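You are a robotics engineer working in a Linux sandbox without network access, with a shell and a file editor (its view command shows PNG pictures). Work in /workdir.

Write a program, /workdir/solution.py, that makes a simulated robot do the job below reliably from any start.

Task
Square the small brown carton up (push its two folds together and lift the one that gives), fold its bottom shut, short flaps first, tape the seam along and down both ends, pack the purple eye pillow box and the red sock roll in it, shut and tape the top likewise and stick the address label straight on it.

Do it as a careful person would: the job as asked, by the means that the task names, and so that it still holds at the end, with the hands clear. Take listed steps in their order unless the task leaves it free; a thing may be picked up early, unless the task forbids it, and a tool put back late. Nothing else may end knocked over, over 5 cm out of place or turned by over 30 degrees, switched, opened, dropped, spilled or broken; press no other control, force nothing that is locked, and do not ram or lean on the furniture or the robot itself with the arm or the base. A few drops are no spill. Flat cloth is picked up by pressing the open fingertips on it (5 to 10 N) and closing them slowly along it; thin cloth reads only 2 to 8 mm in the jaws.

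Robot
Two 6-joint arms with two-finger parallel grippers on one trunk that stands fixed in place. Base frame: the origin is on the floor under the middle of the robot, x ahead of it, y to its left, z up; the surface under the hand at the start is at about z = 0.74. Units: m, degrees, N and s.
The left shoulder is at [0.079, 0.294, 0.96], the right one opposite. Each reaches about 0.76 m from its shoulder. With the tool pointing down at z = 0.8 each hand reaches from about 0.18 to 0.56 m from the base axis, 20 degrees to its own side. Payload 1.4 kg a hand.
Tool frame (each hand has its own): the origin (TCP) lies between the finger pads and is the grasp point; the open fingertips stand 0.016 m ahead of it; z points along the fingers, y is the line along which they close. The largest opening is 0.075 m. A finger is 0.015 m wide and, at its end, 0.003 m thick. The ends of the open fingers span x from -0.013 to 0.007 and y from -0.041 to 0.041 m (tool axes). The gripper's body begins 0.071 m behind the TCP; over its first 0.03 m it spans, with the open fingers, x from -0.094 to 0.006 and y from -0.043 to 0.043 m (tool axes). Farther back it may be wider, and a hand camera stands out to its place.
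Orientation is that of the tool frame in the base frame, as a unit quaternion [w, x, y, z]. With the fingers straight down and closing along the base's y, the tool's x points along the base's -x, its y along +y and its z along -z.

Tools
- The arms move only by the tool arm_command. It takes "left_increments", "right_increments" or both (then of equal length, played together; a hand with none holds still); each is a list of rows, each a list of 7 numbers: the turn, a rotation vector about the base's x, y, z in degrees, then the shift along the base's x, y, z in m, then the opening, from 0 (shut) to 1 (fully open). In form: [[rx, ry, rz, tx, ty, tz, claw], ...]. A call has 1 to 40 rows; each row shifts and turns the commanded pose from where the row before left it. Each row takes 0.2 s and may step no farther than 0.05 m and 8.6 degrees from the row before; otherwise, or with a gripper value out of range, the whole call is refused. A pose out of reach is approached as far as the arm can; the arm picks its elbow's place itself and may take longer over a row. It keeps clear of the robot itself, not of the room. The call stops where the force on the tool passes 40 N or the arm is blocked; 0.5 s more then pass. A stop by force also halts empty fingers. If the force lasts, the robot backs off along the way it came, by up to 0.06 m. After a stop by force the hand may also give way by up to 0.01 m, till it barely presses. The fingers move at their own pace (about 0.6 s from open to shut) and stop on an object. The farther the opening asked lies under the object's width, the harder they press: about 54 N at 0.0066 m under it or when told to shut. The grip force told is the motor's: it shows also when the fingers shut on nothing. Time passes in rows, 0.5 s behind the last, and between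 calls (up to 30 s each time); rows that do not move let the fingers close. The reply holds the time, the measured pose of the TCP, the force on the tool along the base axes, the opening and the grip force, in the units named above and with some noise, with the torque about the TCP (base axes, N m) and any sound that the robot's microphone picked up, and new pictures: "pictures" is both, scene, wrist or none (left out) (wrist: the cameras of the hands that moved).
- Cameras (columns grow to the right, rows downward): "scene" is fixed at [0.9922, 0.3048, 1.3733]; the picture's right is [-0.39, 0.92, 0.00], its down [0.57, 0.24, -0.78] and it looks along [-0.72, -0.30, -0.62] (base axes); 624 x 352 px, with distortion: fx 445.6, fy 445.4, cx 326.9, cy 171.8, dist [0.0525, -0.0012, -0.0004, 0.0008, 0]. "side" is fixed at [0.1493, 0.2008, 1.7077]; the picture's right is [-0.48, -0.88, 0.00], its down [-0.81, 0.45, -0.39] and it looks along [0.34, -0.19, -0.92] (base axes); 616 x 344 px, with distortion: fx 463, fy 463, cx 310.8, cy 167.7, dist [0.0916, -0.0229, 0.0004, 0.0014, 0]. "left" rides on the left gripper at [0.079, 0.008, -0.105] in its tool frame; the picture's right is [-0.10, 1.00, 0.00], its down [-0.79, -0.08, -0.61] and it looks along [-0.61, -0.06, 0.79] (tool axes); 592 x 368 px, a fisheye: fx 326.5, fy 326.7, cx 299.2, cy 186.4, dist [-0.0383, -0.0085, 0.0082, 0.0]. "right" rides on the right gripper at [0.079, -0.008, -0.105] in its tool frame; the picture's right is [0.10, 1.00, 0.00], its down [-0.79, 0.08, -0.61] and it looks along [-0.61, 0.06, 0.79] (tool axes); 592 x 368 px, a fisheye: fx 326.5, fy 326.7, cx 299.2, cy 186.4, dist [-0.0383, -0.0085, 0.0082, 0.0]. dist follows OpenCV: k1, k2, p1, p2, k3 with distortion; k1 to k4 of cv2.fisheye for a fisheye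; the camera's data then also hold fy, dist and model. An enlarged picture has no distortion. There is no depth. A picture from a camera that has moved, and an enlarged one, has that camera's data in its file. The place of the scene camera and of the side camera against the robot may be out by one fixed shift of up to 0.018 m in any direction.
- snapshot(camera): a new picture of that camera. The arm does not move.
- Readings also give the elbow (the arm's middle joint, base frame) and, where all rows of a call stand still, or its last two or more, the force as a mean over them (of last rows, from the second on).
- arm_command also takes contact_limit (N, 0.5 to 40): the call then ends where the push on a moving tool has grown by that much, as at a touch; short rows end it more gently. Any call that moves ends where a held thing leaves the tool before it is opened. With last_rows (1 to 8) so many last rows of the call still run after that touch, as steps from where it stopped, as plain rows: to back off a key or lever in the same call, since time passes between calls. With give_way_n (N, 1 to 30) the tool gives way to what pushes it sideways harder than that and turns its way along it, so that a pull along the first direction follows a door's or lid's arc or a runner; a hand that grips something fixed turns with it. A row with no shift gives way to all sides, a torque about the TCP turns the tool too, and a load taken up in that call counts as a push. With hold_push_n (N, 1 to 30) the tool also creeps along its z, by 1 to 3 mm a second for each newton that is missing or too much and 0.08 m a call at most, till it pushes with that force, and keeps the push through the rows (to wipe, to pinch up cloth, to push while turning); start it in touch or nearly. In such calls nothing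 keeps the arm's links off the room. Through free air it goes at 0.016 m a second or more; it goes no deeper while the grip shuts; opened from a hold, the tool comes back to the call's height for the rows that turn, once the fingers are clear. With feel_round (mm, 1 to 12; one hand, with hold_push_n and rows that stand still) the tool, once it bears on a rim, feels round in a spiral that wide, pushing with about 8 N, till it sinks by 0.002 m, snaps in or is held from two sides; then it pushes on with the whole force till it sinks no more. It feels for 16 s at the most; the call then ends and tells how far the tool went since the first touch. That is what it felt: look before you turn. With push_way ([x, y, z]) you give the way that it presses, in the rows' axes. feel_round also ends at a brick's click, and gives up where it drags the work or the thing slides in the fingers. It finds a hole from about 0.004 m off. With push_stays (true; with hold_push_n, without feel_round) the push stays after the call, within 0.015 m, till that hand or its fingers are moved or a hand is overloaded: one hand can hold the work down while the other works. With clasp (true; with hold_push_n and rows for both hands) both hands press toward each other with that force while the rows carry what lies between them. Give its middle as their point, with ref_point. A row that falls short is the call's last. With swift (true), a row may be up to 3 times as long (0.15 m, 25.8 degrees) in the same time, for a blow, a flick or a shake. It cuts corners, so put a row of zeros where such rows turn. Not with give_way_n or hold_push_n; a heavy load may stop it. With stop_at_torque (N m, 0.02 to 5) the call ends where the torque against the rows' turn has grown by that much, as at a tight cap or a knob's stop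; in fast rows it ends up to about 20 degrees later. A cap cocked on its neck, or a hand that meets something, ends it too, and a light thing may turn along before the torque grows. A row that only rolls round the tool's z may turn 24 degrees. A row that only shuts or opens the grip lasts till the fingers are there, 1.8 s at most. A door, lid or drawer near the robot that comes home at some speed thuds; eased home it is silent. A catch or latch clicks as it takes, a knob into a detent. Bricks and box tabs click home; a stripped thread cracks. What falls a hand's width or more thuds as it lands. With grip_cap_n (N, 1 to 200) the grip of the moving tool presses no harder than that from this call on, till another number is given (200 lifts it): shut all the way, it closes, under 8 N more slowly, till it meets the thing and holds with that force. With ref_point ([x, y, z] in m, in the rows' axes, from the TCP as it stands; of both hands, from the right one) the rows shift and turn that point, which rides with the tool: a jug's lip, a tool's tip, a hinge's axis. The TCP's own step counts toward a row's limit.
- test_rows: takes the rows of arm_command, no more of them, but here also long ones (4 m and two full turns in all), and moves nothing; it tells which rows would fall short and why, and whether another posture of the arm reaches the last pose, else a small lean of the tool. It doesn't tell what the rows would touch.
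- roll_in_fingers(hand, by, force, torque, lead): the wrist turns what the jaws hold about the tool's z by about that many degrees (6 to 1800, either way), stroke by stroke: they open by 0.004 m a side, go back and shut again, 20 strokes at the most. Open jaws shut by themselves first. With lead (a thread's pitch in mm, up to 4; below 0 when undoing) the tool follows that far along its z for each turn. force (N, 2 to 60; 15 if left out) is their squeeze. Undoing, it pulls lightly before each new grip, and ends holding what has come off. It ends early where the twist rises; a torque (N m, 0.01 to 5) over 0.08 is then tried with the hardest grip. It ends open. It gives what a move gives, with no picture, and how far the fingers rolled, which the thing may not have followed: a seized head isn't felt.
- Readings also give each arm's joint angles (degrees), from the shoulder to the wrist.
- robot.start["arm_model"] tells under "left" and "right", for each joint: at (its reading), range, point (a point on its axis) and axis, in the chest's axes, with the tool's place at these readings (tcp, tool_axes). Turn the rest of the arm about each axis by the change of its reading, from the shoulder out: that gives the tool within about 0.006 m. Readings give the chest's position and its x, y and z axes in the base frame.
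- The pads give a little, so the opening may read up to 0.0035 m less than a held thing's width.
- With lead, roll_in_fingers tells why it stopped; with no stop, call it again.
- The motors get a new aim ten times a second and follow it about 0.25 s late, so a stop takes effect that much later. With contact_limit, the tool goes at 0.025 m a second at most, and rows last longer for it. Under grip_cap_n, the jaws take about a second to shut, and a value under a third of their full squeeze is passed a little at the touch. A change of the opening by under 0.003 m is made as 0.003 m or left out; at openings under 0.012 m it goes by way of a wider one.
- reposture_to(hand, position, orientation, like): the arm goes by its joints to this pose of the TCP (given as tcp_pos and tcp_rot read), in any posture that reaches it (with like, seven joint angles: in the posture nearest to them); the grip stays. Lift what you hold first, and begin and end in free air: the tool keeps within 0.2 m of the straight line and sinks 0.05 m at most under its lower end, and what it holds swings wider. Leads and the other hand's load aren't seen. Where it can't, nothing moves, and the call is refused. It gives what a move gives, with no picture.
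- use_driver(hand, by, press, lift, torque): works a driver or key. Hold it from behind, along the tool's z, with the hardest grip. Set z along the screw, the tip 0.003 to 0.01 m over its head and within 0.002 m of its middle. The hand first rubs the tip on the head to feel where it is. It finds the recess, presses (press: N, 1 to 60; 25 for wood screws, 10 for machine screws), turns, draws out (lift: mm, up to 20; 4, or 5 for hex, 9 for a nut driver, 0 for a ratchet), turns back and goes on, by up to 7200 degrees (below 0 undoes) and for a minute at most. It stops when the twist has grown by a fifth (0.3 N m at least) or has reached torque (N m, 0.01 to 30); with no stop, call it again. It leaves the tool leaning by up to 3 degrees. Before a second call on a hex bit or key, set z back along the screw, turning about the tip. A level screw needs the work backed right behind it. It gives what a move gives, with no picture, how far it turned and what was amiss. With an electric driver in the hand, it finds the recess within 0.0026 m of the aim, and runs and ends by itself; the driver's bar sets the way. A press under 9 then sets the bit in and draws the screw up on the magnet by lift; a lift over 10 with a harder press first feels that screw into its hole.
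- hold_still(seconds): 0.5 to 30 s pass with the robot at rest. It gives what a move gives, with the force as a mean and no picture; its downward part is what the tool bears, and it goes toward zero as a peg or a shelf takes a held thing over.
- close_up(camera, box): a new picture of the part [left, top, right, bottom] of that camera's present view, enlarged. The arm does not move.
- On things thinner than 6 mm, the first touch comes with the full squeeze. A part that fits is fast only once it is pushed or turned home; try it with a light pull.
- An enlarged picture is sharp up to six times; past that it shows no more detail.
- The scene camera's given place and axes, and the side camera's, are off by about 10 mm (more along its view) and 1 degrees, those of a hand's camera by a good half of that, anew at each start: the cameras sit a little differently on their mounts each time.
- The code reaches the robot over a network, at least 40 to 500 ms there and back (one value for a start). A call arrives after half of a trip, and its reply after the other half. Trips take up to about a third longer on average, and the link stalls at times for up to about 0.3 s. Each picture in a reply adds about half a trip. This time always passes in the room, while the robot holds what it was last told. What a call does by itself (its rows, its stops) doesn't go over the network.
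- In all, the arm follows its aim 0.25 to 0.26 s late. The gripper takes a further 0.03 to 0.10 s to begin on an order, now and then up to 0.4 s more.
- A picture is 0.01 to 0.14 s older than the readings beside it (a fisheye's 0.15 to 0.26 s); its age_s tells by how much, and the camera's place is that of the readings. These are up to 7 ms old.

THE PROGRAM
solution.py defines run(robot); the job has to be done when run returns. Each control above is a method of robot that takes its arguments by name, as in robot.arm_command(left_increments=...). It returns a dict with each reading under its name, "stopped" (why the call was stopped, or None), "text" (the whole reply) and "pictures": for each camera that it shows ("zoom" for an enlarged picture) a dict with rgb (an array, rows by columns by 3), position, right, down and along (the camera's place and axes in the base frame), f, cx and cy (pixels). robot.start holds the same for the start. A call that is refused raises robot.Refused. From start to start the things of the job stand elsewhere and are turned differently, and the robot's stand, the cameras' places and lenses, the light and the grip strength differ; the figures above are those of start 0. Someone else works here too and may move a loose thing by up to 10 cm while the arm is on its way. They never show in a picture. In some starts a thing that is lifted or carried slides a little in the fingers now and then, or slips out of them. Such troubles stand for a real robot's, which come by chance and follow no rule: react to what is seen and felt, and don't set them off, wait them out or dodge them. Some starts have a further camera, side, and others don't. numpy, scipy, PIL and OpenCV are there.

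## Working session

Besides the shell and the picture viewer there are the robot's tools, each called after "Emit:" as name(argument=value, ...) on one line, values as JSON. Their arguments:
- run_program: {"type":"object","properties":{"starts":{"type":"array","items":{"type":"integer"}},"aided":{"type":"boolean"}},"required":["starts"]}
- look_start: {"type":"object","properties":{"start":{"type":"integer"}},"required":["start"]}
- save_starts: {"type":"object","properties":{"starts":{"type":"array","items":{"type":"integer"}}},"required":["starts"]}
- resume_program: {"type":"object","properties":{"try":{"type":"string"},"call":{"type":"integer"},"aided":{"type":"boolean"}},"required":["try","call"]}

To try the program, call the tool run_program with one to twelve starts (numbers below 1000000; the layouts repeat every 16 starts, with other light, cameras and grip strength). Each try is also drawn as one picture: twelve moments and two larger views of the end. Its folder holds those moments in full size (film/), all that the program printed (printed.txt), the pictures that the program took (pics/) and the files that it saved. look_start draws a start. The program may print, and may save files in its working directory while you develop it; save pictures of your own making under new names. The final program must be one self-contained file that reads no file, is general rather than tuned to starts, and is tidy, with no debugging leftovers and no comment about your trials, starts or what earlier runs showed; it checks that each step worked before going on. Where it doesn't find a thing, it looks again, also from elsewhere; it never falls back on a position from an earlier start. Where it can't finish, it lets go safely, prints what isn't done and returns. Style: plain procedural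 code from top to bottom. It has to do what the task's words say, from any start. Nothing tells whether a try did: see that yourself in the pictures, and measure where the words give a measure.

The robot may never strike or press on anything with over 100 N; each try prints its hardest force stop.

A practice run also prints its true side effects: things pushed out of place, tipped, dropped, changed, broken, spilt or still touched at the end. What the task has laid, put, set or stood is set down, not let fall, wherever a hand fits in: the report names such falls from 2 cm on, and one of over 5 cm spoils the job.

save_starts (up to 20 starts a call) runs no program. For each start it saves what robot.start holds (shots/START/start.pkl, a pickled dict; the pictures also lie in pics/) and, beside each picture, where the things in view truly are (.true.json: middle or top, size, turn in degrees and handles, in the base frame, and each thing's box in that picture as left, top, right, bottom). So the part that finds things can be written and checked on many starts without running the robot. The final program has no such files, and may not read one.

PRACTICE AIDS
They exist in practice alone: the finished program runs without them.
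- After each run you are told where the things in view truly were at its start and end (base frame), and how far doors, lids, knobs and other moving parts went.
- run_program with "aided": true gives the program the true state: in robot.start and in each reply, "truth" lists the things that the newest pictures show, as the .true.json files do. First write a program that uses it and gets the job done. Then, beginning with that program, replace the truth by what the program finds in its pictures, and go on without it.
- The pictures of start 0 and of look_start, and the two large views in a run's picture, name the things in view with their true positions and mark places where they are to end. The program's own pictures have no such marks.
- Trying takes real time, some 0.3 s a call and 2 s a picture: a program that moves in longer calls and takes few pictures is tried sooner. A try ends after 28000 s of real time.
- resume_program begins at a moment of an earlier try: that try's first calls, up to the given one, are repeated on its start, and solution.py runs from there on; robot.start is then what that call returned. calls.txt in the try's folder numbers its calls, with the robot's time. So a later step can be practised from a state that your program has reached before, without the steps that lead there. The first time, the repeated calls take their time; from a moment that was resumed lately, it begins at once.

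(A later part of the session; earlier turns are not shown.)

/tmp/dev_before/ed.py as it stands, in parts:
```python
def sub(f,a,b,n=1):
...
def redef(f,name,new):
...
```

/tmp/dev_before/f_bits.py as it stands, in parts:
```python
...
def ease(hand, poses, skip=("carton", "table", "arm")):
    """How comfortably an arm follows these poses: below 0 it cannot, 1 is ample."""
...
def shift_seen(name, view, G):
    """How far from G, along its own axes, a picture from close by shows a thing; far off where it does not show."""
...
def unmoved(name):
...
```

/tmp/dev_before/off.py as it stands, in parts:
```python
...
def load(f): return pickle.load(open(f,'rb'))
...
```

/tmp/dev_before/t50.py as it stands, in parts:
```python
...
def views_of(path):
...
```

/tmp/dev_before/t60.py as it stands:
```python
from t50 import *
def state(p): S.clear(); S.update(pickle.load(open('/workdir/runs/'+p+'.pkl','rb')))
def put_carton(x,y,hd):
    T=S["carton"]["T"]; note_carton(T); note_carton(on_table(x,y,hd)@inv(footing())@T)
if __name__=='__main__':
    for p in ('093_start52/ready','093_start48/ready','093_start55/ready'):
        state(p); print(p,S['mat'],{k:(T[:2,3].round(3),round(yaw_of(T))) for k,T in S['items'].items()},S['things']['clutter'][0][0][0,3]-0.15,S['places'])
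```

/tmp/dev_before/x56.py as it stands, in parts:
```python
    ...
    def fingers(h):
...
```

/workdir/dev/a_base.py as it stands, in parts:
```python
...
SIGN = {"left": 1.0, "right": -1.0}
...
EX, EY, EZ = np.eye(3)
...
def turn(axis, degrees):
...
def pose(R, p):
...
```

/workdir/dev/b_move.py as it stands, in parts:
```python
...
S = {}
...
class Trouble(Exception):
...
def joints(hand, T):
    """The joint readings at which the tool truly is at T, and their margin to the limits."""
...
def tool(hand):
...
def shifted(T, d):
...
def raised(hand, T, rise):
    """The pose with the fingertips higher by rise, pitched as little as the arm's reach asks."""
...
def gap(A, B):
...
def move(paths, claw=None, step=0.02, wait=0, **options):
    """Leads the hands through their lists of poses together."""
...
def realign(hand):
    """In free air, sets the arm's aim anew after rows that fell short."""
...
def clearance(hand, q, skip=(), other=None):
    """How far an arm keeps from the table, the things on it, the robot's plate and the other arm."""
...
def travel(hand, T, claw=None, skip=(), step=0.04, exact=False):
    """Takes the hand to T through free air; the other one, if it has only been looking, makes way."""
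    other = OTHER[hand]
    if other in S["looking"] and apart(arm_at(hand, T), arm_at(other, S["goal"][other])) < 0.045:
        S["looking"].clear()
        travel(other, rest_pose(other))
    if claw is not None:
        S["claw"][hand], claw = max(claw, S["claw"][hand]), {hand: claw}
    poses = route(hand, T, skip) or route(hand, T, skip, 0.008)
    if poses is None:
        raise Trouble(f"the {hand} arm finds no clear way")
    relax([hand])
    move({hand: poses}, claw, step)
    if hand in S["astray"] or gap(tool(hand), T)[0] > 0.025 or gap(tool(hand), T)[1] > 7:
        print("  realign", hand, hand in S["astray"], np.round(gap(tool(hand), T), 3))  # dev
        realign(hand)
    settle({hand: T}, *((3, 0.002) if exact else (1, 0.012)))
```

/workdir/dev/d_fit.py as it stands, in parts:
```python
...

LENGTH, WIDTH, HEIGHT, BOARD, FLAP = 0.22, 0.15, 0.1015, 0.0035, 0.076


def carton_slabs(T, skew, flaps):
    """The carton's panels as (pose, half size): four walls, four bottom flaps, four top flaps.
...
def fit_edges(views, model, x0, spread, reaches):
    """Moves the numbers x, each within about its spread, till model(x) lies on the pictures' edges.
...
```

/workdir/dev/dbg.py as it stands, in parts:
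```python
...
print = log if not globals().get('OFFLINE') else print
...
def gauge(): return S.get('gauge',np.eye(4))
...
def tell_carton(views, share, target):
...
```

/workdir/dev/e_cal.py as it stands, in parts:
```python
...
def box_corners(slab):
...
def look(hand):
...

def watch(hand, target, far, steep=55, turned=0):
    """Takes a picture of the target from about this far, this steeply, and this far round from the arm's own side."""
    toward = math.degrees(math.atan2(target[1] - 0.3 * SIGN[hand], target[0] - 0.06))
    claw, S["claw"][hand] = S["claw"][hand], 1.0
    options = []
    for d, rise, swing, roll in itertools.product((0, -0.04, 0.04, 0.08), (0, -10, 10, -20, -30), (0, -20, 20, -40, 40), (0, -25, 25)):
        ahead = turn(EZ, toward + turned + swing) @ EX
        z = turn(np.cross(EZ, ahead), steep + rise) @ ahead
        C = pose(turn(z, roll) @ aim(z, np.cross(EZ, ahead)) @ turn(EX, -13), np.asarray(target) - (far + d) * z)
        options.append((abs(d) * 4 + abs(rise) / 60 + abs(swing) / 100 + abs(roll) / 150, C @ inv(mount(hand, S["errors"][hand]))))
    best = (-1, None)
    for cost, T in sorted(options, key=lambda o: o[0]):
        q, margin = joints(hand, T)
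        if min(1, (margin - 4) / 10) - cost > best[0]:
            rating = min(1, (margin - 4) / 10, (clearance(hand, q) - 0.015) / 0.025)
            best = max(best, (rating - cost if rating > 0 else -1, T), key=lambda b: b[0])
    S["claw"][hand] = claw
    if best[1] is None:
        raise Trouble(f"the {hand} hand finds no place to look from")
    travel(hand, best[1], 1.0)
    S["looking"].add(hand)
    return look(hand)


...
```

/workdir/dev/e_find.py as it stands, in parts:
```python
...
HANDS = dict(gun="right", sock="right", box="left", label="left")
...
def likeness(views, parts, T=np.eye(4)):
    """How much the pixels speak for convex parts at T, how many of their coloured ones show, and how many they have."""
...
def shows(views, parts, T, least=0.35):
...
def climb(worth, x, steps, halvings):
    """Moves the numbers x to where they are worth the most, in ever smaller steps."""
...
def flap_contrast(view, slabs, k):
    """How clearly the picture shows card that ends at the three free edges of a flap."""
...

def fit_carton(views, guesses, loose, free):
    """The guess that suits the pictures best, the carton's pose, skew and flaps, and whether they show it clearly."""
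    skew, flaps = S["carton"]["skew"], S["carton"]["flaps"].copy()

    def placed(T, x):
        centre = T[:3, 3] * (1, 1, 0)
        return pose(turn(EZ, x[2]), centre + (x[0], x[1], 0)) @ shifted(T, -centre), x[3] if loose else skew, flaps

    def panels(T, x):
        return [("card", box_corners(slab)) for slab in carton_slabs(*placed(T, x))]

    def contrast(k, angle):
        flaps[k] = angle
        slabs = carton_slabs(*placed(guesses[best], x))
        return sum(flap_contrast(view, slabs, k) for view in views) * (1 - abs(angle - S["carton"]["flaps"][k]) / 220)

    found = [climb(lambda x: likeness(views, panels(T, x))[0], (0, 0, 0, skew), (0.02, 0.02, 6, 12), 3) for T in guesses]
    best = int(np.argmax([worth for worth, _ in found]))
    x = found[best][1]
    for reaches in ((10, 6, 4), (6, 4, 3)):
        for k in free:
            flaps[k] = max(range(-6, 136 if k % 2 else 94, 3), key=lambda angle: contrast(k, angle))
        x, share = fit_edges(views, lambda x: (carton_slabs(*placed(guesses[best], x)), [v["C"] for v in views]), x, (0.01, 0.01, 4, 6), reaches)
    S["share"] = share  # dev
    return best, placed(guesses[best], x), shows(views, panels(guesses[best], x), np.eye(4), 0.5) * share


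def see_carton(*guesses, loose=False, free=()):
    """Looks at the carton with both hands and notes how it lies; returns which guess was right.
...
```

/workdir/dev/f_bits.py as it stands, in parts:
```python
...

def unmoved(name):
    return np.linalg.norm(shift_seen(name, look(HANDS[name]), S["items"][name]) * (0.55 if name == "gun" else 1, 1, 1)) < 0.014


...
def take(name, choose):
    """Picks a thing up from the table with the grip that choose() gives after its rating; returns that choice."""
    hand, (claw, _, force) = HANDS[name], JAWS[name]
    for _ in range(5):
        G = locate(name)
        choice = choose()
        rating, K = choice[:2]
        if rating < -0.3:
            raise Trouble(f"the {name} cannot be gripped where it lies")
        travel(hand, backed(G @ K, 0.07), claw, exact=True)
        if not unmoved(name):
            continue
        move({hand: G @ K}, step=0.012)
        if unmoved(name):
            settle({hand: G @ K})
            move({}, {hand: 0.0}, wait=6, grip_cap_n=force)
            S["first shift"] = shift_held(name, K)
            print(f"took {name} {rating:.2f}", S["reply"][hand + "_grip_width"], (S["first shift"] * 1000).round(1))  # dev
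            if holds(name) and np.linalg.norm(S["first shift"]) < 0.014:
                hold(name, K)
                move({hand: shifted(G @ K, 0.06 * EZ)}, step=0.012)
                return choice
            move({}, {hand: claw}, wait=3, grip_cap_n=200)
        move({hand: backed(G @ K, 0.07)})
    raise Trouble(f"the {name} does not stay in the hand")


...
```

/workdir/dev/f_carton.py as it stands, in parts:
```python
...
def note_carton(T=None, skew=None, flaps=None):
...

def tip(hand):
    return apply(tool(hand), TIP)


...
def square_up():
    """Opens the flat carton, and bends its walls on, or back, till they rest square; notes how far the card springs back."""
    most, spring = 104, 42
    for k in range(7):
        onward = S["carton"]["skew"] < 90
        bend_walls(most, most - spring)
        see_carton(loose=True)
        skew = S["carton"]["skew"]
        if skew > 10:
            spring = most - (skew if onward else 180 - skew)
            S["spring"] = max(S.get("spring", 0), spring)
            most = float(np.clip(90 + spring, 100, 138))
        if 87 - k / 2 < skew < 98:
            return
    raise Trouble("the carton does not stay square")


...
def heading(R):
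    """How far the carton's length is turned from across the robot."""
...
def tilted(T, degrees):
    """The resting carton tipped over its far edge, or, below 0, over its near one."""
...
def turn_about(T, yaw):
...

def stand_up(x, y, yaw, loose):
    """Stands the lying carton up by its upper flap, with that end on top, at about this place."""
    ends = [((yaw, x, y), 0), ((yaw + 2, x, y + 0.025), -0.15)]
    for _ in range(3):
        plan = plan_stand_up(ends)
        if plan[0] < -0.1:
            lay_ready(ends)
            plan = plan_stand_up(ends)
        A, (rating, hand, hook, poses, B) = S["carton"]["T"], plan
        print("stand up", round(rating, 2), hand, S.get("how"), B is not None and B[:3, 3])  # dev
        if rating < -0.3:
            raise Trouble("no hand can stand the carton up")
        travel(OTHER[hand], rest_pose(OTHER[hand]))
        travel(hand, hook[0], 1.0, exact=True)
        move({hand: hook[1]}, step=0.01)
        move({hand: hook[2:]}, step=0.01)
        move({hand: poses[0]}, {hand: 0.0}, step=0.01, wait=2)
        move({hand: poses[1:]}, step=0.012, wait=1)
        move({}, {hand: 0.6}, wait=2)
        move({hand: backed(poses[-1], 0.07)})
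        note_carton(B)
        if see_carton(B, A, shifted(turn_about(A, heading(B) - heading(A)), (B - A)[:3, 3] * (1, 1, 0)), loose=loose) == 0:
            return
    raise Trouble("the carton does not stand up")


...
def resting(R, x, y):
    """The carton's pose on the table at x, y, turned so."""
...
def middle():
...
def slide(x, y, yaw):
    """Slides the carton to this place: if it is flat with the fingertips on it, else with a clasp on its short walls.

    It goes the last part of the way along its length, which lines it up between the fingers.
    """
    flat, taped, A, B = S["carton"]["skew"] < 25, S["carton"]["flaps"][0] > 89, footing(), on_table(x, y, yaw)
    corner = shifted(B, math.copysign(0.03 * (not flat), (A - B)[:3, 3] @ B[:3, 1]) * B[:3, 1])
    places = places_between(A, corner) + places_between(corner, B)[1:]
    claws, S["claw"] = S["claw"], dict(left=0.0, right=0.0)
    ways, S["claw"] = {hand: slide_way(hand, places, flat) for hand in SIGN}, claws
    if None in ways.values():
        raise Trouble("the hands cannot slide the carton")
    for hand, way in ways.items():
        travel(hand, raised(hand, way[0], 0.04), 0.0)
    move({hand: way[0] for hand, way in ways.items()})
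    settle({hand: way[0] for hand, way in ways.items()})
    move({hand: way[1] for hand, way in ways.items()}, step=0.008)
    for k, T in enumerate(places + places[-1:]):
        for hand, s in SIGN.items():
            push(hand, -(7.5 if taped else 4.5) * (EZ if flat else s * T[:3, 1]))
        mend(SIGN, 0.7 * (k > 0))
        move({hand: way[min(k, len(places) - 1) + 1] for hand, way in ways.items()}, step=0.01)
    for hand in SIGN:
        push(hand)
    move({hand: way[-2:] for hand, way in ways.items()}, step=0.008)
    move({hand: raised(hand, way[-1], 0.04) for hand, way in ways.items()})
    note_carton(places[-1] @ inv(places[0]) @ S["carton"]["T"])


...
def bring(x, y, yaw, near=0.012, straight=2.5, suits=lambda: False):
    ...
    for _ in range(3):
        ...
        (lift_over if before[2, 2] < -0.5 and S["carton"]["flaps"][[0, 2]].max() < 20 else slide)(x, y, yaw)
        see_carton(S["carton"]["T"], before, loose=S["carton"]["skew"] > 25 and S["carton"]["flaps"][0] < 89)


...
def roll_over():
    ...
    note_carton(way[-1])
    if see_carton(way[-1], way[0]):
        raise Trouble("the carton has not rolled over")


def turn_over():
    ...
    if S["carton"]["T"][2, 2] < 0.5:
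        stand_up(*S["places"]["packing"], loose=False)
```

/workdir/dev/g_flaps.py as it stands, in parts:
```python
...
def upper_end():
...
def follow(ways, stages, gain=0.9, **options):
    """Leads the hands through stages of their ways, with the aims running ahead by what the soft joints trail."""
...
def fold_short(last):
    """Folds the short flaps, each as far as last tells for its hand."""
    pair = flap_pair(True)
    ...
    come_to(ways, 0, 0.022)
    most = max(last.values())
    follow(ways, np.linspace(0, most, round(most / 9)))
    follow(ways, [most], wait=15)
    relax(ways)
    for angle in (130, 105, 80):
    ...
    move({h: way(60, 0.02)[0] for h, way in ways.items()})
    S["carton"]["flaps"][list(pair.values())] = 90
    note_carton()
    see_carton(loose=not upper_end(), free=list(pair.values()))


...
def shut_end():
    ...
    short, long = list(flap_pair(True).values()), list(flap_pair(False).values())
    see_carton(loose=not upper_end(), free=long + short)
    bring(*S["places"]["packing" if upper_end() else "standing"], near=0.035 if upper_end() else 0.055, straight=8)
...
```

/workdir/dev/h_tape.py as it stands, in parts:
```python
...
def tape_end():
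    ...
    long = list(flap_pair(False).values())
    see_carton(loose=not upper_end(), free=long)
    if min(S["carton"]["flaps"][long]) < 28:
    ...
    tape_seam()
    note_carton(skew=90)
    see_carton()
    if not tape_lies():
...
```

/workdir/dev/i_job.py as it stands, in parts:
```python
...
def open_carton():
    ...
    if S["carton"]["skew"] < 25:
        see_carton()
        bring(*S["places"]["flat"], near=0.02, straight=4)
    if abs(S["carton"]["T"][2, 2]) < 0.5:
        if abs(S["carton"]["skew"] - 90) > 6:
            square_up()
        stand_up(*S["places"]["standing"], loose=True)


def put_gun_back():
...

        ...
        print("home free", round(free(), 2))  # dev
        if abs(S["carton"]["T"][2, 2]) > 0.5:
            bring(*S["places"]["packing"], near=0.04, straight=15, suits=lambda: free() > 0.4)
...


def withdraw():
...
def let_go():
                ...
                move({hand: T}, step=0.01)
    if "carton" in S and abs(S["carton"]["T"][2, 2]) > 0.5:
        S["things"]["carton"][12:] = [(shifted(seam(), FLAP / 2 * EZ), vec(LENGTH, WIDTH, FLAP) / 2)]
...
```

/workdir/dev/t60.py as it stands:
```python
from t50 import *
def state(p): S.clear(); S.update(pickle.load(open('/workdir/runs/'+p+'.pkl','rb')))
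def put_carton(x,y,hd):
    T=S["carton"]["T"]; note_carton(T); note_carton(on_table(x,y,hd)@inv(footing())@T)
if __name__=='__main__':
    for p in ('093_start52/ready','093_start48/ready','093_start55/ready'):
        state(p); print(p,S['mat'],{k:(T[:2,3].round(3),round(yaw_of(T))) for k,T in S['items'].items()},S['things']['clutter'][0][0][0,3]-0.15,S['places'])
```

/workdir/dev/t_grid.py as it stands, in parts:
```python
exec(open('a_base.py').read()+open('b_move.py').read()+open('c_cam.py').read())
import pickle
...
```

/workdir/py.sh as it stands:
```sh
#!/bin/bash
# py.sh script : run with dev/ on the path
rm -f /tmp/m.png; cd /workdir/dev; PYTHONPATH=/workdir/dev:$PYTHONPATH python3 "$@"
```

```bash
cd /workdir; grep -B4 -A3 "realign.*False" runs/116_start103/log.txt | cut -c1-150; cat > /tmp/e1.py <<'E'
from ed import *
sub('d_fit.py','LENGTH, WIDTH, HEIGHT, BOARD, FLAP = 0.22, 0.15, 0.1015, 0.0035, 0.076\n','LENGTH, WIDTH, HEIGHT, BOARD, FLAP = 0.22, 0.15, 0.1015, 0.0035, 0.076\nSHUT_SKEW = 87.5\n')
redef('e_find.py','fit_carton','''def fit_carton(views, guess, loose, free):
    """Near a guess, how well the carton suits the pictures, how clearly they show it, and its pose, skew and flaps."""
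    skew, flaps, centre = S["carton"]["skew"], S["carton"]["flaps"].copy(), guess[:3, 3] * (1, 1, 0)

    def placed(x):
        return pose(turn(EZ, x[2]), centre + (x[0], x[1], 0)) @ shifted(guess, -centre), x[3] if loose else skew, flaps

    def panels(x):
        return [("card", box_corners(slab)) for slab in carton_slabs(*placed(x))]

    def contrast(k, angle):
        flaps[k] = angle
        slabs = carton_slabs(*placed(x))
        return sum(flap_contrast(view, slabs, k) for view in views) * (1 - abs(angle - S["carton"]["flaps"][k]) / 220)

    worth, x = climb(lambda x: likeness(views, panels(x))[0], (0, 0, 0, skew), (0.02, 0.02, 6, 12), 3)
    for reaches in ((10, 6, 4), (6, 4, 3)):
        for k in free:
            flaps[k] = max(range(-6, 136 if k % 2 else 94, 3), key=lambda angle: contrast(k, angle))
        x, share = fit_edges(views, lambda x: (carton_slabs(*placed(x)), [v["C"] for v in views]), x, (0.01, 0.01, 4, 6), reaches)
    return worth * share, shows(views, panels(x), np.eye(4), 0.5) * share, placed(x)
''')
redef('e_find.py','see_carton','''def see_carton(*guesses, free=()):
    """Looks at the carton with both hands and notes how it lies.

    A guess is a pose of the carton, which may be off by a shift and a turn on the table. The free flaps may stand at any angle.
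    Till its short bottom flaps are down the opened carton may be skewed, which shows at the corners behind the open fingers.
    """
    loose = S["carton"]["skew"] > 25 and S["carton"]["flaps"][[1, 3]].min() < 60
    for turned in (0, 25, -25, 10):
        target = middle() + 0.01 * EZ
        try:
            S["views"] = [watch(hand, target, 0.38, 55, SIGN[hand] * turned) for hand in SIGN]
        except Trouble:
            withdraw()
            continue
        views = S["views"] + ([look_with_shut_fingers("right")] if loose or free else [])
        _, clear, state = max((fit_carton(views, T, loose, free) for T in guesses or [S["carton"]["T"]]), key=lambda fit: fit[0])
        if clear > 0.25:
            note_carton(*state)
        tell_carton(views, clear, target)  # dev
        if clear > (0.5 if turned else 0.58) and np.linalg.norm((middle() - target)[:2]) < 0.06:
            return
    raise Trouble("the carton does not lie as it should")
''')
sub('e_cal.py','''def watch(hand, target''','''def look_with_shut_fingers(hand):
    move({}, {hand: 0.0}, wait=2)
    view = look(hand)
    move({}, {hand: 1.0})
    S["looking"].add(hand)
    return view


def watch(hand, target''')
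sub('f_carton.py','see_carton(loose=True)','see_carton()')
sub('f_carton.py','def stand_up(x, y, yaw, loose):','def stand_up(x, y, yaw):')
sub('f_carton.py','''        if see_carton(B, A, shifted(turn_about(A, heading(B) - heading(A)), (B - A)[:3, 3] * (1, 1, 0)), loose=loose) == 0:
            return
''','''        see_carton(*(shifted(turn_about(T, heading(P) - heading(T)), (P - T)[:3, 3] * (1, 1, 0)) for T in (B, A) for P in (B, A)))
        if stands():
            return
''')
sub('f_carton.py','''        see_carton(S["carton"]["T"], before, loose=S["carton"]["skew"] > 25 and S["carton"]["flaps"][0] < 89)''','''        see_carton(S["carton"]["T"], before)''')
sub('f_carton.py','''    if see_carton(way[-1], way[0]):
''','''    see_carton(way[-1], way[0])
    if stands():
''')
sub('f_carton.py','stand_up(*S["places"]["packing"], loose=False)','stand_up(*S["places"]["packing"])')
sub('f_carton.py','''def tip(hand):''','''def stands():
    return abs(S["carton"]["T"][2, 2]) > 0.5


def tip(hand):''')
sub('i_job.py','stand_up(*S["places"]["standing"], loose=True)','stand_up(*S["places"]["standing"])')
sub('i_job.py','if abs(S["carton"]["T"][2, 2]) < 0.5:','if not stands():')
sub('i_job.py','        if abs(S["carton"]["T"][2, 2]) > 0.5:','        if stands():')
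sub('i_job.py','if "carton" in S and abs(S["carton"]["T"][2, 2]) > 0.5:','if "carton" in S and stands():')
sub('g_flaps.py','''    S["carton"]["flaps"][list(pair.values())] = 90
    note_carton()
    see_carton(loose=not upper_end(), free=list(pair.values()))''','''    S["carton"]["flaps"][list(pair.values())] = 90
    note_carton(skew=SHUT_SKEW)
    see_carton(free=range(4 * upper_end(), 4 * upper_end() + 4))''')
sub('g_flaps.py','see_carton(loose=not upper_end(), free=list(pair.values()))','see_carton(free=list(pair.values()))')
sub('g_flaps.py','see_carton(loose=not upper_end(), free=long + short)','see_carton(free=long + short)')
sub('h_tape.py','see_carton(loose=not upper_end(), free=long)','see_carton(free=long)')
sub('h_tape.py','''    note_carton(skew=90)
''','')
# blocked travel
sub('b_move.py','''    if hand in S["astray"] or gap(tool(hand), T)[0] > 0.025 or gap(tool(hand), T)[1] > 7:
        print("  realign", hand, hand in S["astray"], np.round(gap(tool(hand), T), 3))  # dev
        realign(hand)
''','''    if hand in S["astray"]:
        print("  realign", hand, np.round(gap(tool(hand), T), 3))  # dev
        realign(hand)
    elif gap(tool(hand), T)[0] > 0.028 or gap(tool(hand), T)[1] > 8:
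        S["astray"].add(hand)
        raise Trouble(f"the {hand} hand has met something")
''')
# slide approach
sub('f_carton.py','''    for hand, way in ways.items():
        travel(hand, raised(hand, way[0], 0.04), 0.0)
    move({hand: way[0]''','''    move({}, dict(left=0.0, right=0.0))
    for hand, way in ways.items():
        hovers = [raised(hand, shifted(way[0], out * SIGN[hand] * A[:3, 1]), 0.04) for out in (0, 0.012, 0.024)]
        travel(hand, hovers[0] if flat else max(hovers, key=lambda T: ease(hand, [T], ()) + clearance(hand, joints(hand, T)[0])))
    move({hand: way[0]''')
sub('f_bits.py','''def unmoved(name):
    return np.linalg.norm(shift_seen(name, look(HANDS[name]), S["items"][name]) * (0.55 if name == "gun" else 1, 1, 1)) < 0.014
''','''def unmoved(name, glare=1.8):
    """Whether a thing still lies where it was seen; along the gun's shiny handle that shows less surely, by glare times."""
    return np.linalg.norm(shift_seen(name, look(HANDS[name]), S["items"][name]) / (glare if name == "gun" else 1, 1, 1)) < 0.014
''')
sub('f_bits.py','''        if unmoved(name):
            settle''','''        if unmoved(name, 4):
            settle''')
E
./py.sh /tmp/e1.py; grep -n "loose" dev/[a-i]_*.py | cut -c1-140; cat dev/ed.py
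```

```text
took gun 1.03 0.0218 [2. 0. 3.]
  slid gun [  7.   -0.  -75.5] 0.0208
RETRY t 1085 call 617 the gun has slipped in the fingers ['tape_end', 'tape_seam', 'check_grip']
== trouble1 617
  realign right False [ 0.063 14.933]
  ! 625 1104.0 stopped in row 2 (right hand): the arm was blocked; the commanded pose is now the measured one
RETRY t 1104 call 625 a move was stopped in row 2 (right hand): the arm was blocked; the commanded pose is now the measured one ['travel', 'settle', '
== trouble2 625
dev/e_find.py:3:# ---------------------------------------------------------------- finding the loose things
dev/e_find.py:197:def fit_carton(views, guess, loose, free):
dev/e_find.py:202:        return pose(turn(EZ, x[2]), centre + (x[0], x[1], 0)) @ shifted(guess, -centre), x[3] if loose else skew, flaps
dev/e_find.py:226:    loose = S["carton"]["skew"] > 25 and S["carton"]["flaps"][[1, 3]].min() < 60
dev/e_find.py:234:        views = S["views"] + ([look_with_shut_fingers("right")] if loose or free else [])
dev/e_find.py:235:        _, clear, state = max((fit_carton(views, T, loose, free) for T in guesses or [S["carton"]["T"]]), key=lambda fit: 
dev/i_job.py:12:    loose = {name: S["things"].pop(name) for name in ("gun", "sock", "box")}
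dev/i_job.py:21:    S["things"].update(loose)
def sub(f,a,b,n=1):
    f='/workdir/dev/'+f; s=open(f).read(); assert s.count(a)>=1,(f,a); open(f,'w').write(s.replace(a,b) if n==0 else s.replace(a,b,n))
def redef(f,name,new):
    import re
    f='/workdir/dev/'+f; s=open(f).read(); m=re.search(r'^def '+name+r'\(.*?(?=^\S|\Z)(?<=\n)',s,re.S|re.M)
    start=s.index('def '+name+'('); assert start==0 or s[start-1]=='\n'
    m=re.compile(r'\n\n\n(?=\S)|\n*\Z').search(s,start); open(f,'w').write(s[:start]+new.strip('\n')+s[m.start():] if new else s[:start].rstrip('\n')+s[m.start():])
```

```bash
cd /workdir; cat > /tmp/e1.py <<'E'
from ed import *
sub('e_find.py','''    loose = S["carton"]["skew"] > 25 and S["carton"]["flaps"][[1, 3]].min() < 60
''','''    loose, best = S["carton"]["skew"] > 25 and S["carton"]["flaps"][[1, 3]].min() < 60, 0.25
''')
sub('e_find.py','''        if clear > 0.25:
            note_carton(*state)
        tell_carton(views, clear, target)  # dev
        if clear > (0.5 if turned else 0.58) and np.linalg.norm((middle() - target)[:2]) < 0.06:
            return
''','''        if clear > best:
            note_carton(*state)
            best = clear if np.linalg.norm((middle() - target)[:2]) < 0.06 else 0.25
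        tell_carton(views, clear, target)  # dev
        if best > (0.5 if turned else 0.58):
            return
''')
E
./py.sh /tmp/e1.py; cat > /tmp/o2.py <<'E'
from t60 import *
import glob,re
# looks right after stand-up / roll: does the per-guess fit pick the right pose?
for run,n in (('120_start129',14),('120_start129',13),('120_start129',16),('120_start129',5),('120_start122',5),('120_start125',4),('115_start108',5)):
    views,d=views_of(f'/workdir/runs/{run}/v_c{n:02d}.pkl'); t=d['true']; E=gauge()@t['T']
    p=pickle.load(open(f'/workdir/runs/{run}/v_c{n-1:02d}.pkl','rb'))['state']['carton']; A=p['T']; S['carton']=p
    if abs(A[2,2])>0.5: G=[tilted(A,90),A]; G[0]=shifted(G[0],-0.16*EX)
    else:
        square = turn(EY, 90) @ turn_about(A, -heading(A))[:3, :3].round(); B=resting(turn(EZ,42)@square,0.428,0.01 if n>10 else -0.1)
        G=[shifted(turn_about(T, heading(P) - heading(T)), (P - T)[:3, 3] * (1, 1, 0)) for T in (B, A) for P in (B, A)]
    print(run,n,[(round(w/1000),round(c,2),round(gap(s[0],E)[0]*1000),round(gap(s[0],E)[1])) for w,c,s in (fit_carton(views,T,n<10,()) for T in G)])
E
./py.sh /tmp/o2.py
```

```text
120_start129 14 [(12, np.float64(0.21), 13, 55), (51, np.float64(0.77), 5, 0), (6, np.float64(0.1), 44, 101), (35, np.float64(0.54), 54, 90)]
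120_start129 13 [(66, np.float64(0.87), 7, 1), (33, np.float64(0.45), 71, 90)]
120_start129 16 [(38, np.float64(0.91), 6, 0), (38, np.float64(0.9), 6, 0), (16, np.float64(0.46), 42, 120), (23, np.float64(0.6), 54, 90)]
120_start129 5 [(71, np.float64(0.84), 2, 1), (32, np.float64(0.42), 63, 43), (15, np.float64(0.26), 55, 91), (10, np.float64(0.16), 50, 93)]
120_start122 5 [(70, np.float64(0.83), 2, 1), (31, np.float64(0.41), 66, 43), (12, np.float64(0.19), 61, 92), (20, np.float64(0.31), 55, 100)]
120_start125 4 [(76, np.float64(0.91), 2, 0), (29, np.float64(0.38), 62, 44), (9, np.float64(0.16), 62, 90), (19, np.float64(0.31), 56, 99)]
115_start108 5 [(26, np.float64(0.34), 67, 90), (19, np.float64(0.25), 72, 90), (79, np.float64(0.88), 1, 0), (57, np.float64(0.65), 24, 0)]
```

```bash
cd /workdir; cat > /tmp/e1.py <<'E'
from ed import *
sub('g_flaps.py','''    most = max(last.values())
    follow(ways, np.linspace(0, most, round(most / 9)))
    follow(ways, [most], wait=15)
''','''    most, down = max(last.values()), [h for h, k in pair.items() if S["carton"]["flaps"][k] > 50]
    stages, leading = np.linspace(0, most, round(most / 9)), dict(ways)
    if len(down) == 1:
        follow({down[0]: ways[down[0]]}, stages)
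        leading[down[0]] = lambda _: ways[down[0]](most)
    follow(leading, stages)
    follow(ways, [most], wait=15)
''')
sub('g_flaps.py','"""Folds the short flaps, each as far as last tells for its hand."""','"""Folds the short flaps, each as far as last tells for its hand; the hand at one that is down already goes first and holds the carton."""')
E
./py.sh /tmp/e1.py; ./f.sh; python3 dev/lint.py; ./b.sh x50; echo STOP=9 >> solution.py
```

```text
2507 ../solution.py
unused ['run'] dup []
undefined []
{'camera side': 2}
['print(f"Not done as asked: the label is on, but {abs(x[2]):.0f} degrees askew.")', 'print(f"Not done, as {why}: {\', \'.join(what for what, _ in STEPS[n:])}.")', 'print("Not done: taking the hands away.")']
longest 150 0
```

Emit:
run_program(starts=[132,133,134,135,136,137,138,139,140,141,142,143], aided=true)

```text
start 132: the program ran to its end; ended at 1228 s after 787 calls; force stops 0; side effects: none; picture: runs/122_start132/film.png
truly, at the start (base frame, m): small brown carton middle [0.44, 0.015, 0.742], turned -90.0 degrees; purple eye pillow box middle [0.398, 0.298, 0.758], turned -106.0 degrees; small brown carton inside top [0.395, 0.015, 0.818], turned -90.0 degrees; red sock roll middle [0.37, -0.32, 0.76], turned -86.0 degrees; address label middle [0.52, 0.305, 0.815], turned -90.0 degrees; small brown carton back bottom flap middle [0.351, -0.135, 0.751], turned to 0.0 degrees (shut 90.0, open 0.0); small brown carton front bottom flap middle [0.351, 0.015, 0.742], turned to 0.0 degrees (shut 90.0, open 0.0); small brown carton left bottom flap middle [0.355, 0.05, 0.748], turned to 0.0 degrees (shut 90.0, open 0.0); small brown carton right bottom flap middle [0.355, -0.17, 0.744], turned to -0.0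 degrees (shut 90.0, open 0.0); small brown carton back wall middle [0.44, -0.135, 0.751], turned to 178.0 degrees (shut 90.0, open 0.0); small brown carton left wall middle [0.44, 0.05, 0.748], turned to 2.0 degrees (shut 90.0, open 0.0); small brown carton right wall middle [0.44, -0.17, 0.744], turned to 2.0 degrees (shut 90.0, open 0.0); small brown carton back top flap middle [0.529, -0.135, 0.751], turned to 0.0 degrees (shut 90.0, open 0.0); small brown carton front top flap middle [0.529, 0.015, 0.742], turned to 0.0 degrees (shut 90.0, open 0.0); small brown carton left top flap middle [0.525, 0.05, 0.748], turned to 0.0 degrees (shut 90.0, open 0.0); small brown carton right top flap middle [0.525, -0.17, 0.744], turned to -0.0 degrees (shut 90.0, open 0.0)
truly, at the end (base frame, m): small brown carton middle [0.47, -0.08, 0.792], turned -48.0 degrees; address label middle [0.387, -0.155, 0.845], turned -137.0 degrees; small brown carton back wall middle [0.361, -0.188, 0.792], turned to 92.5 degrees (shut 90.0, open 0.0); small brown carton back top flap middle [0.389, -0.162, 0.843], turned to 90.2 degrees (shut 90.0, open 0.0); red tape gun middle [0.458, -0.446, 0.769], turned 4.0 degrees; small brown carton right top flap middle [0.464, -0.189, 0.839], turned to 89.9 degrees (shut 90.0, open 0.0); small brown carton right wall middle [0.491, -0.216, 0.792], turned to 87.5 degrees (shut 90.0, open 0.0); small brown carton back bottom flap middle [0.389, -0.162, 0.742], turned to 90.0 degrees (shut 90.0, open 0.0); small brown carton left top flap middle [0.367, -0.078, 0.839], turned to 89.9 degrees (shut 90.0, open 0.0); small brown carton front top flap middle [0.442, -0.106, 0.843], turned to 90.2 degrees (shut 90.0, open 0.0); label feeder middle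 [0.546, 0.305, 0.777], turned -90.0 degrees; small brown carton left wall middle [0.34, -0.051, 0.792], turned to 87.5 degrees (shut 90.0, open 0.0)
truly, parts that move: small brown carton back bottom flap turns from 90 (shut) to 0 (open) degrees: 0 at the start, -2 to 90.3 on the way, 90 at the end; small brown carton front bottom flap turns from 90 (shut) to 0 (open) degrees: 0 at the start, 0 to 90.3 on the way, 90 at the end; small brown carton left bottom flap turns from 90 (shut) to 0 (open) degrees: 0 at the start, 0 to 152.8 on the way, 89.7 at the end; small brown carton right bottom flap turns from 90 (shut) to 0 (open) degrees: -0 at the start, -0 to 152.6 on the way, 89.7 at the end; small brown carton back wall turns from 90 (shut) to 0 (open) degrees: 178 at the start, 45 to 178 on the way, 92.5 at the end; small brown carton left wall turns from 90 (shut) to 0 (open) degrees: 2 at the start, 2 to 135 on the way, 87.5 at the end; small brown carton right wall turns from 90 (shut) to 0 (open) degrees: 2 at the start, 2 to 135 on the way, 87.5 at the end; small brown carton back top flap turns from 90 (shut) to 0 (open) degrees: 0 at the start, -0.9 to 90.3 on the way, 90.2 at the end

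start 133: the program ran to its end; ended at 1321 s after 842 calls; force stops 0; side effects: none; picture: runs/122_start133/film.png
truly, at the start (base frame, m): purple eye pillow box middle [0.43, 0.283, 0.758], turned -180.0 degrees; small brown carton inside top [0.442, 0.085, 0.818], turned -99.0 degrees; red sock roll middle [0.439, -0.249, 0.76], turned -108.0 degrees; address label middle [0.526, 0.343, 0.815], turned -80.0 degrees; small brown carton back bottom flap middle [0.375, -0.057, 0.751], turned to 0.0 degrees (shut 90.0, open 0.0); small brown carton right bottom flap middle [0.374, -0.092, 0.744], turned to -0.0 degrees (shut 90.0, open 0.0); small brown carton front bottom flap middle [0.398, 0.091, 0.742], turned to 0.0 degrees (shut 90.0, open 0.0); small brown carton back wall middle [0.463, -0.07, 0.751], turned to 178.0 degrees (shut 90.0, open 0.0); small brown carton left bottom flap middle [0.407, 0.126, 0.748], turned to 0.0 degrees (shut 90.0, open 0.0); small brown carton right wall middle [0.458, -0.105, 0.744], turned to 2.0 degrees (shut 90.0, open 0.0); small brown carton left wall middle [0.491, 0.112, 0.748], turned to 2.0 degrees (shut 90.0, open 0.0); small brown carton back top flap middle [0.551, -0.084, 0.751], turned to 0.0 degrees (shut 90.0, open 0.0); small brown carton right top flap middle [0.542, -0.118, 0.744], turned to -0.0 degrees (shut 90.0, open 0.0); small brown carton front top flap middle [0.574, 0.064, 0.742], turned to 0.0 degrees (shut 90.0, open 0.0); small brown carton left top flap middle [0.575, 0.099, 0.748], turned to 0.0 degrees (shut 90.0, open 0.0); label feeder middle [0.552, 0.348, 0.777], turned -80.0 degrees
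truly, at the end (base frame, m): small brown carton middle [0.512, -0.079, 0.792], turned -48.0 degrees; address label middle [0.425, -0.157, 0.845], turned -139.0 degrees; small brown carton back wall middle [0.403, -0.187, 0.792], turned to 92.6 degrees (shut 90.0, open 0.0); small brown carton back top flap middle [0.431, -0.161, 0.843], turned to 90.2 degrees (shut 90.0, open 0.0); small brown carton right top flap middle [0.506, -0.189, 0.839], turned to 89.9 degrees (shut 90.0, open 0.0); label feeder middle [0.552, 0.348, 0.777], turned -80.0 degrees; small brown carton back bottom flap middle [0.431, -0.161, 0.742], turned to 90.0 degrees (shut 90.0, open 0.0); small brown carton right wall middle [0.533, -0.216, 0.792], turned to 87.4 degrees (shut 90.0, open 0.0); small brown carton left top flap middle [0.409, -0.077, 0.839], turned to 89.9 degrees (shut 90.0, open 0.0); small brown carton front top flap middle [0.484, -0.105, 0.843], turned to 90.2 degrees (shut 90.0, open 0.0); small brown carton left wall middle [0.383, -0.05, 0.792], turned to 87.4 degrees (shut 90.0, open 0.0)
truly, parts that move: small brown carton back bottom flap turns from 90 (shut) to 0 (open) degrees: 0 at the start, -2.3 to 90.3 on the way, 90 at the end; small brown carton right bottom flap turns from 90 (shut) to 0 (open) degrees: -0 at the start, -0 to 152.4 on the way, 89.7 at the end; small brown carton front bottom flap turns from 90 (shut) to 0 (open) degrees: 0 at the start, -1.9 to 90.4 on the way, 90 at the end; small brown carton back wall turns from 90 (shut) to 0 (open) degrees: 178 at the start, 45 to 178 on the way, 92.6 at the end; small brown carton left bottom flap turns from 90 (shut) to 0 (open) degrees: 0 at the start, 0 to 157.4 on the way, 89.7 at the end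; small brown carton right wall turns from 90 (shut) to 0 (open) degrees: 2 at the start, 2 to 135 on the way, 87.4 at the end; small brown carton left wall turns from 90 (shut) to 0 (open) degrees: 2 at the start, 2 to 135 on the way, 87.4 at the end; small brown carton back top flap turns from 90 (shut) to 0 (open) degrees: 0 at the start, -1.1 to 90.3 on the way, 90.2 at the end

start 134: the program ran to its end; ended at 1375 s after 804 calls; force stops 0; side effects: none; picture: runs/122_start134/film.png
truly, at the start (base frame, m): small brown carton middle [0.44, 0.065, 0.742], turned -90.0 degrees; purple eye pillow box middle [0.333, 0.355, 0.758], turned 143.0 degrees; small brown carton inside top [0.395, 0.065, 0.818], turned -90.0 degrees; red sock roll middle [0.353, -0.266, 0.76], turned -105.0 degrees; address label middle [0.52, 0.355, 0.815], turned -90.0 degrees; small brown carton back bottom flap middle [0.351, -0.085, 0.751], turned to 0.0 degrees (shut 90.0, open 0.0); small brown carton front bottom flap middle [0.351, 0.065, 0.742], turned to 0.0 degrees (shut 90.0, open 0.0); small brown carton left bottom flap middle [0.355, 0.1, 0.748], turned to 0.0 degrees (shut 90.0, open 0.0); small brown carton back wall middle [0.44, -0.085, 0.751], turned to 178.0 degrees (shut 90.0, open 0.0); small brown carton left wall middle [0.44, 0.1, 0.748], turned to 2.0 degrees (shut 90.0, open 0.0); label feeder middle [0.546, 0.355, 0.777], turned -90.0 degrees; small brown carton left top flap middle [0.525, 0.1, 0.748], turned to 0.0 degrees (shut 90.0, open 0.0); small brown carton back top flap middle [0.529, -0.085, 0.751], turned to 0.0 degrees (shut 90.0, open 0.0); small brown carton front top flap middle [0.529, 0.065, 0.742],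 turned to 0.0 degrees (shut 90.0, open 0.0)
truly, at the end (base frame, m): small brown carton middle [0.481, -0.087, 0.792], turned -48.0 degrees; address label middle [0.396, -0.165, 0.845], turned -138.0 degrees; small brown carton back wall middle [0.371, -0.195, 0.792], turned to 92.6 degrees (shut 90.0, open 0.0); small brown carton back top flap middle [0.4, -0.169, 0.843], turned to 90.2 degrees (shut 90.0, open 0.0); red tape gun middle [0.456, -0.397, 0.769], turned 4.0 degrees; small brown carton right top flap middle [0.474, -0.197, 0.839], turned to 89.9 degrees (shut 90.0, open 0.0); label feeder middle [0.546, 0.355, 0.777], turned -90.0 degrees; small brown carton right wall middle [0.501, -0.224, 0.792], turned to 87.4 degrees (shut 90.0, open 0.0); small brown carton back bottom flap middle [0.4, -0.169, 0.742], turned to 90.0 degrees (shut 90.0, open 0.0); small brown carton left top flap middle [0.378, -0.085, 0.839], turned to 89.9 degrees (shut 90.0, open 0.0); small brown carton front top flap middle [0.453, -0.113, 0.843], turned to 90.2 degrees (shut 90.0, open 0.0); small brown carton left wall middle [0.351, -0.058, 0.792], turned to 87.4 degrees (shut 90.0, open 0.0)
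truly, parts that move: small brown carton back bottom flap turns from 90 (shut) to 0 (open) degrees: 0 at the start, -1.2 to 90.3 on the way, 90 at the end; small brown carton front bottom flap turns from 90 (shut) to 0 (open) degrees: 0 at the start, 0 to 90.3 on the way, 90 at the end; small brown carton left bottom flap turns from 90 (shut) to 0 (open) degrees: 0 at the start, 0 to 153.1 on the way, 89.7 at the end; small brown carton back wall turns from 90 (shut) to 0 (open) degrees: 178 at the start, 45 to 178 on the way, 92.6 at the end; small brown carton left wall turns from 90 (shut) to 0 (open) degrees: 2 at the start, 2 to 135 on the way, 87.4 at the end; small brown carton left top flap turns from 90 (shut) to 0 (open) degrees: 0 at the start, 0 to 151.1 on the way, 89.9 at the end; small brown carton back top flap turns from 90 (shut) to 0 (open) degrees: 0 at the start, -1.2 to 90.3 on the way, 90.2 at the end; small brown carton front top flap turns from 90 (shut) to 0 (open) degrees: 0 at the start, -0.1 to 90.3 on the way, 90.2 at the end

start 135: the program ran to its end; ended at 1521 s after 837 calls; force stops 0; side effects: none; picture: runs/122_start135/film.png
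truly, at the start (base frame, m): small brown carton middle [0.549, 0.174, 0.742], turned -109.0 degrees; purple eye pillow box middle [0.538, 0.474, 0.758], turned 68.0 degrees; small brown carton inside top [0.507, 0.189, 0.818], turned -109.0 degrees; red sock roll middle [0.504, -0.164, 0.76], turned -109.0 degrees; address label middle [0.683, 0.474, 0.815], turned -86.0 degrees; small brown carton right bottom flap middle [0.408, 0.028, 0.744], turned to -0.0 degrees (shut 90.0, open 0.0); small brown carton back bottom flap middle [0.416, 0.062, 0.751], turned to 0.0 degrees (shut 90.0, open 0.0); small brown carton back wall middle [0.499, 0.033, 0.751], turned to 178.0 degrees (shut 90.0, open 0.0); small brown carton left bottom flap middle [0.48, 0.236, 0.748], turned to 0.0 degrees (shut 90.0, open 0.0); small brown carton front bottom flap middle [0.465, 0.204, 0.742], turned to 0.0 degrees (shut 90.0, open 0.0); small brown carton back top flap middle [0.583, 0.004, 0.751], turned to 0.0 degrees (shut 90.0, open 0.0); small brown carton left wall middle [0.56, 0.208, 0.748], turned to 2.0 degrees (shut 90.0, open 0.0)
truly, at the end (base frame, m): small brown carton middle [0.521, -0.073, 0.792], turned -48.0 degrees; address label middle [0.433, -0.149, 0.845], turned -138.0 degrees; small brown carton back wall middle [0.412, -0.181, 0.792], turned to 92.5 degrees (shut 90.0, open 0.0); small brown carton back top flap middle [0.44, -0.156, 0.843], turned to 90.2 degrees (shut 90.0, open 0.0); small brown carton right top flap middle [0.515, -0.183, 0.839], turned to 89.9 degrees (shut 90.0, open 0.0); small brown carton left top flap middle [0.418, -0.072, 0.839], turned to 89.9 degrees (shut 90.0, open 0.0); small brown carton right wall middle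 [0.541, -0.21, 0.792], turned to 87.5 degrees (shut 90.0, open 0.0); small brown carton front top flap middle [0.493, -0.099, 0.843], turned to 90.2 degrees (shut 90.0, open 0.0); red tape gun middle [0.586, -0.337, 0.769], turned 5.0 degrees; small brown carton left wall middle [0.391, -0.045, 0.792], turned to 87.5 degrees (shut 90.0, open 0.0)
truly, parts that move: small brown carton right bottom flap turns from 90 (shut) to 0 (open) degrees: -0 at the start, -0 to 151.8 on the way, 89.7 at the end; small brown carton back bottom flap turns from 90 (shut) to 0 (open) degrees: 0 at the start, -1.8 to 90.3 on the way, 90 at the end; small brown carton back wall turns from 90 (shut) to 0 (open) degrees: 178 at the start, 45 to 178 on the way, 92.5 at the end; small brown carton left bottom flap turns from 90 (shut) to 0 (open) degrees: 0 at the start, 0 to 158.1 on the way, 89.7 at the end; small brown carton front bottom flap turns from 90 (shut) to 0 (open) degrees: 0 at the start, -1.2 to 90.4 on the way, 90 at the end; small brown carton back top flap turns from 90 (shut) to 0 (open) degrees: 0 at the start, -1 to 90.3 on the way, 90.2 at the end; small brown carton left wall turns from 90 (shut) to 0 (open) degrees: 2 at the start, 2 to 135 on the way, 87.5 at the end; small brown carton right wall turns from 90 (shut) to 0 (open) degrees: 2 at the start, 2 to 135 on the way, 87.5 at the end

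start 136: the program ran to its end; ended at 1324 s after 784 calls; force stops 0; side effects: none; picture: runs/122_start136/film.png
truly, at the start (base frame, m): purple eye pillow box middle [0.33, 0.273, 0.758], turned -22.0 degrees; small brown carton inside top [0.374, 0.056, 0.818], turned -82.0 degrees; red sock roll middle [0.334, -0.269, 0.76], turned 106.0 degrees; address label middle [0.482, 0.315, 0.815], turned -78.0 degrees; small brown carton back bottom flap middle [0.351, -0.098, 0.751], turned to 0.0 degrees (shut 90.0, open 0.0); small brown carton left bottom flap middle [0.329, 0.085, 0.748], turned to 0.0 degrees (shut 90.0, open 0.0); small brown carton front bottom flap middle [0.33, 0.05, 0.742], turned to 0.0 degrees (shut 90.0, open 0.0); small brown carton right bottom flap middle [0.36, -0.133, 0.744], turned to -0.0 degrees (shut 90.0, open 0.0); small brown carton left wall middle [0.413, 0.097, 0.748], turned to 2.0 degrees (shut 90.0, open 0.0); small brown carton back wall middle [0.439, -0.086, 0.751], turned to 178.0 degrees (shut 90.0, open 0.0); small brown carton right wall middle [0.444, -0.121, 0.744], turned to 2.0 degrees (shut 90.0, open 0.0); small brown carton left top flap middle [0.497, 0.109, 0.748], turned to 0.0 degrees (shut 90.0, open 0.0); small brown carton back top flap middle [0.527, -0.073, 0.751], turned to 0.0 degrees (shut 90.0, open 0.0); small brown carton front top flap middle [0.506, 0.075, 0.742], turned to 0.0 degrees (shut 90.0, open 0.0); label feeder middle [0.508, 0.321, 0.777], turned -78.0 degrees; small brown carton right top flap middle [0.528, -0.109, 0.744], turned to -0.0 degrees (shut 90.0, open 0.0)
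truly, at the end (base frame, m): small brown carton middle [0.478, -0.078, 0.792], turned -47.0 degrees; address label middle [0.402, -0.157, 0.845], turned -136.0 degrees; red tape gun middle [0.429, -0.423, 0.769], turned 6.0 degrees; small brown carton back wall middle [0.371, -0.188, 0.792], turned to 92.5 degrees (shut 90.0, open 0.0); small brown carton back top flap middle [0.398, -0.161, 0.843], turned to 90.2 degrees (shut 90.0, open 0.0); small brown carton right top flap middle [0.474, -0.187, 0.839], turned to 89.9 degrees (shut 90.0, open 0.0); label feeder middle [0.507, 0.321, 0.777], turned -78.0 degrees; small brown carton right wall middle [0.501, -0.214, 0.792], turned to 87.5 degrees (shut 90.0, open 0.0); small brown carton back bottom flap middle [0.398, -0.161, 0.742], turned to 90.0 degrees (shut 90.0, open 0.0); small brown carton left top flap middle [0.375, -0.078, 0.839], turned to 90.9 degrees (shut 90.0, open 0.0); small brown carton front top flap middle [0.45, -0.104, 0.843], turned to 90.2 degrees (shut 90.0, open 0.0); small brown carton left wall middle [0.348, -0.051, 0.792], turned to 87.5 degrees (shut 90.0, open 0.0)
truly, parts that move: small brown carton back bottom flap turns from 90 (shut) to 0 (open) degrees: 0 at the start, -1.5 to 90.3 on the way, 90 at the end; small brown carton left bottom flap turns from 90 (shut) to 0 (open) degrees: 0 at the start, 0 to 152.8 on the way, 89.7 at the end; small brown carton front bottom flap turns from 90 (shut) to 0 (open) degrees: 0 at the start, 0 to 90.3 on the way, 90 at the end; small brown carton right bottom flap turns from 90 (shut) to 0 (open) degrees: -0 at the start, -0 to 151.4 on the way, 89.7 at the end; small brown carton left wall turns from 90 (shut) to 0 (open) degrees: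 2 at the start, 2 to 135 on the way, 87.5 at the end; small brown carton back wall turns from 90 (shut) to 0 (open) degrees: 178 at the start, 45 to 178 on the way, 92.5 at the end; small brown carton right wall turns from 90 (shut) to 0 (open) degrees: 2 at the start, 2 to 135 on the way, 87.5 at the end; small brown carton left top flap turns from 90 (shut) to 0 (open) degrees: 0 at the start, 0 to 155.1 on the way, 90.9 at the end

start 137: the program ran to its end; ended at 1353 s after 809 calls; force stops 0; side effects: none; picture: runs/122_start137/film.png
truly, at the start (base frame, m): small brown carton middle [0.366, 0.178, 0.742], turned -90.0 degrees; purple eye pillow box middle [0.371, 0.389, 0.758], turned 14.0 degrees; small brown carton inside top [0.322, 0.178, 0.818], turned -90.0 degrees; red sock roll middle [0.389, -0.138, 0.76], turned -99.0 degrees; address label middle [0.502, 0.436, 0.815], turned -90.0 degrees; small brown carton back bottom flap middle [0.277, 0.028, 0.751], turned to 0.0 degrees (shut 90.0, open 0.0); small brown carton back wall middle [0.366, 0.028, 0.751], turned to 178.0 degrees (shut 90.0, open 0.0); small brown carton back top flap middle [0.454, 0.028, 0.751], turned to 0.0 degrees (shut 90.0, open 0.0); small brown carton front bottom flap middle [0.277, 0.178, 0.742], turned to 0.0 degrees (shut 90.0, open 0.0); label feeder middle [0.528, 0.436, 0.777], turned -90.0 degrees; small brown carton left bottom flap middle [0.281, 0.213, 0.748], turned to 0.0 degrees (shut 90.0, open 0.0); small brown carton left wall middle [0.366, 0.213, 0.748], turned to 2.0 degrees (shut 90.0, open 0.0); small brown carton left top flap middle [0.451, 0.213, 0.748], turned to 0.0 degrees (shut 90.0, open 0.0); small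 brown carton front top flap middle [0.455, 0.178, 0.742], turned to 0.0 degrees (shut 90.0, open 0.0); red tape gun middle [0.483, -0.312, 0.769], turned 26.0 degrees
truly, at the end (base frame, m): small brown carton middle [0.493, 0.059, 0.792], turned -50.0 degrees; small brown carton inside top [0.434, 0.01, 0.748], turned -50.0 degrees; address label middle [0.409, -0.02, 0.845], turned -141.0 degrees; red tape gun middle [0.482, -0.312, 0.769], turned 25.0 degrees; label feeder middle [0.528, 0.436, 0.777], turned -90.0 degrees; small brown carton left wall middle [0.365, 0.094, 0.792], turned to 87.4 degrees (shut 90.0, open 0.0); small brown carton left top flap middle [0.39, 0.065, 0.839], turned to 89.9 degrees (shut 90.0, open 0.0); small brown carton back wall middle [0.379, -0.044, 0.792], turned to 92.6 degrees (shut 90.0, open 0.0); small brown carton back top flap middle [0.409, -0.019, 0.843], turned to 90.2 degrees (shut 90.0, open 0.0); small brown carton right top flap middle [0.482, -0.05, 0.839], turned to 89.9 degrees (shut 90.0, open 0.0); small brown carton front top flap middle [0.464, 0.035, 0.843], turned to 90.2 degrees (shut 90.0, open 0.0); small brown carton right wall middle [0.508, -0.078, 0.792], turned to 87.4 degrees (shut 90.0, open 0.0)
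truly, parts that move: small brown carton back bottom flap turns from 90 (shut) to 0 (open) degrees: 0 at the start, -2.4 to 90.4 on the way, 90 at the end; small brown carton back wall turns from 90 (shut) to 0 (open) degrees: 178 at the start, 45 to 178 on the way, 92.6 at the end; small brown carton back top flap turns from 90 (shut) to 0 (open) degrees: 0 at the start, 0 to 90.3 on the way, 90.2 at the end; small brown carton front bottom flap turns from 90 (shut) to 0 (open) degrees: 0 at the start, 0 to 90.4 on the way, 90 at the end; small brown carton left bottom flap turns from 90 (shut) to 0 (open) degrees: 0 at the start, 0 to 155.3 on the way, 89.7 at the end; small brown carton left wall turns from 90 (shut) to 0 (open) degrees: 2 at the start, 2 to 135 on the way, 87.4 at the end; small brown carton left top flap turns from 90 (shut) to 0 (open) degrees: 0 at the start, 0 to 151.2 on the way, 89.9 at the end; small brown carton front top flap turns from 90 (shut) to 0 (open) degrees: 0 at the start, 0 to 90.3 on the way, 90.2 at the end

start 138: the program ran to its end; ended at 1230 s after 792 calls; force stops 0; side effects: none; picture: runs/122_start138/film.png
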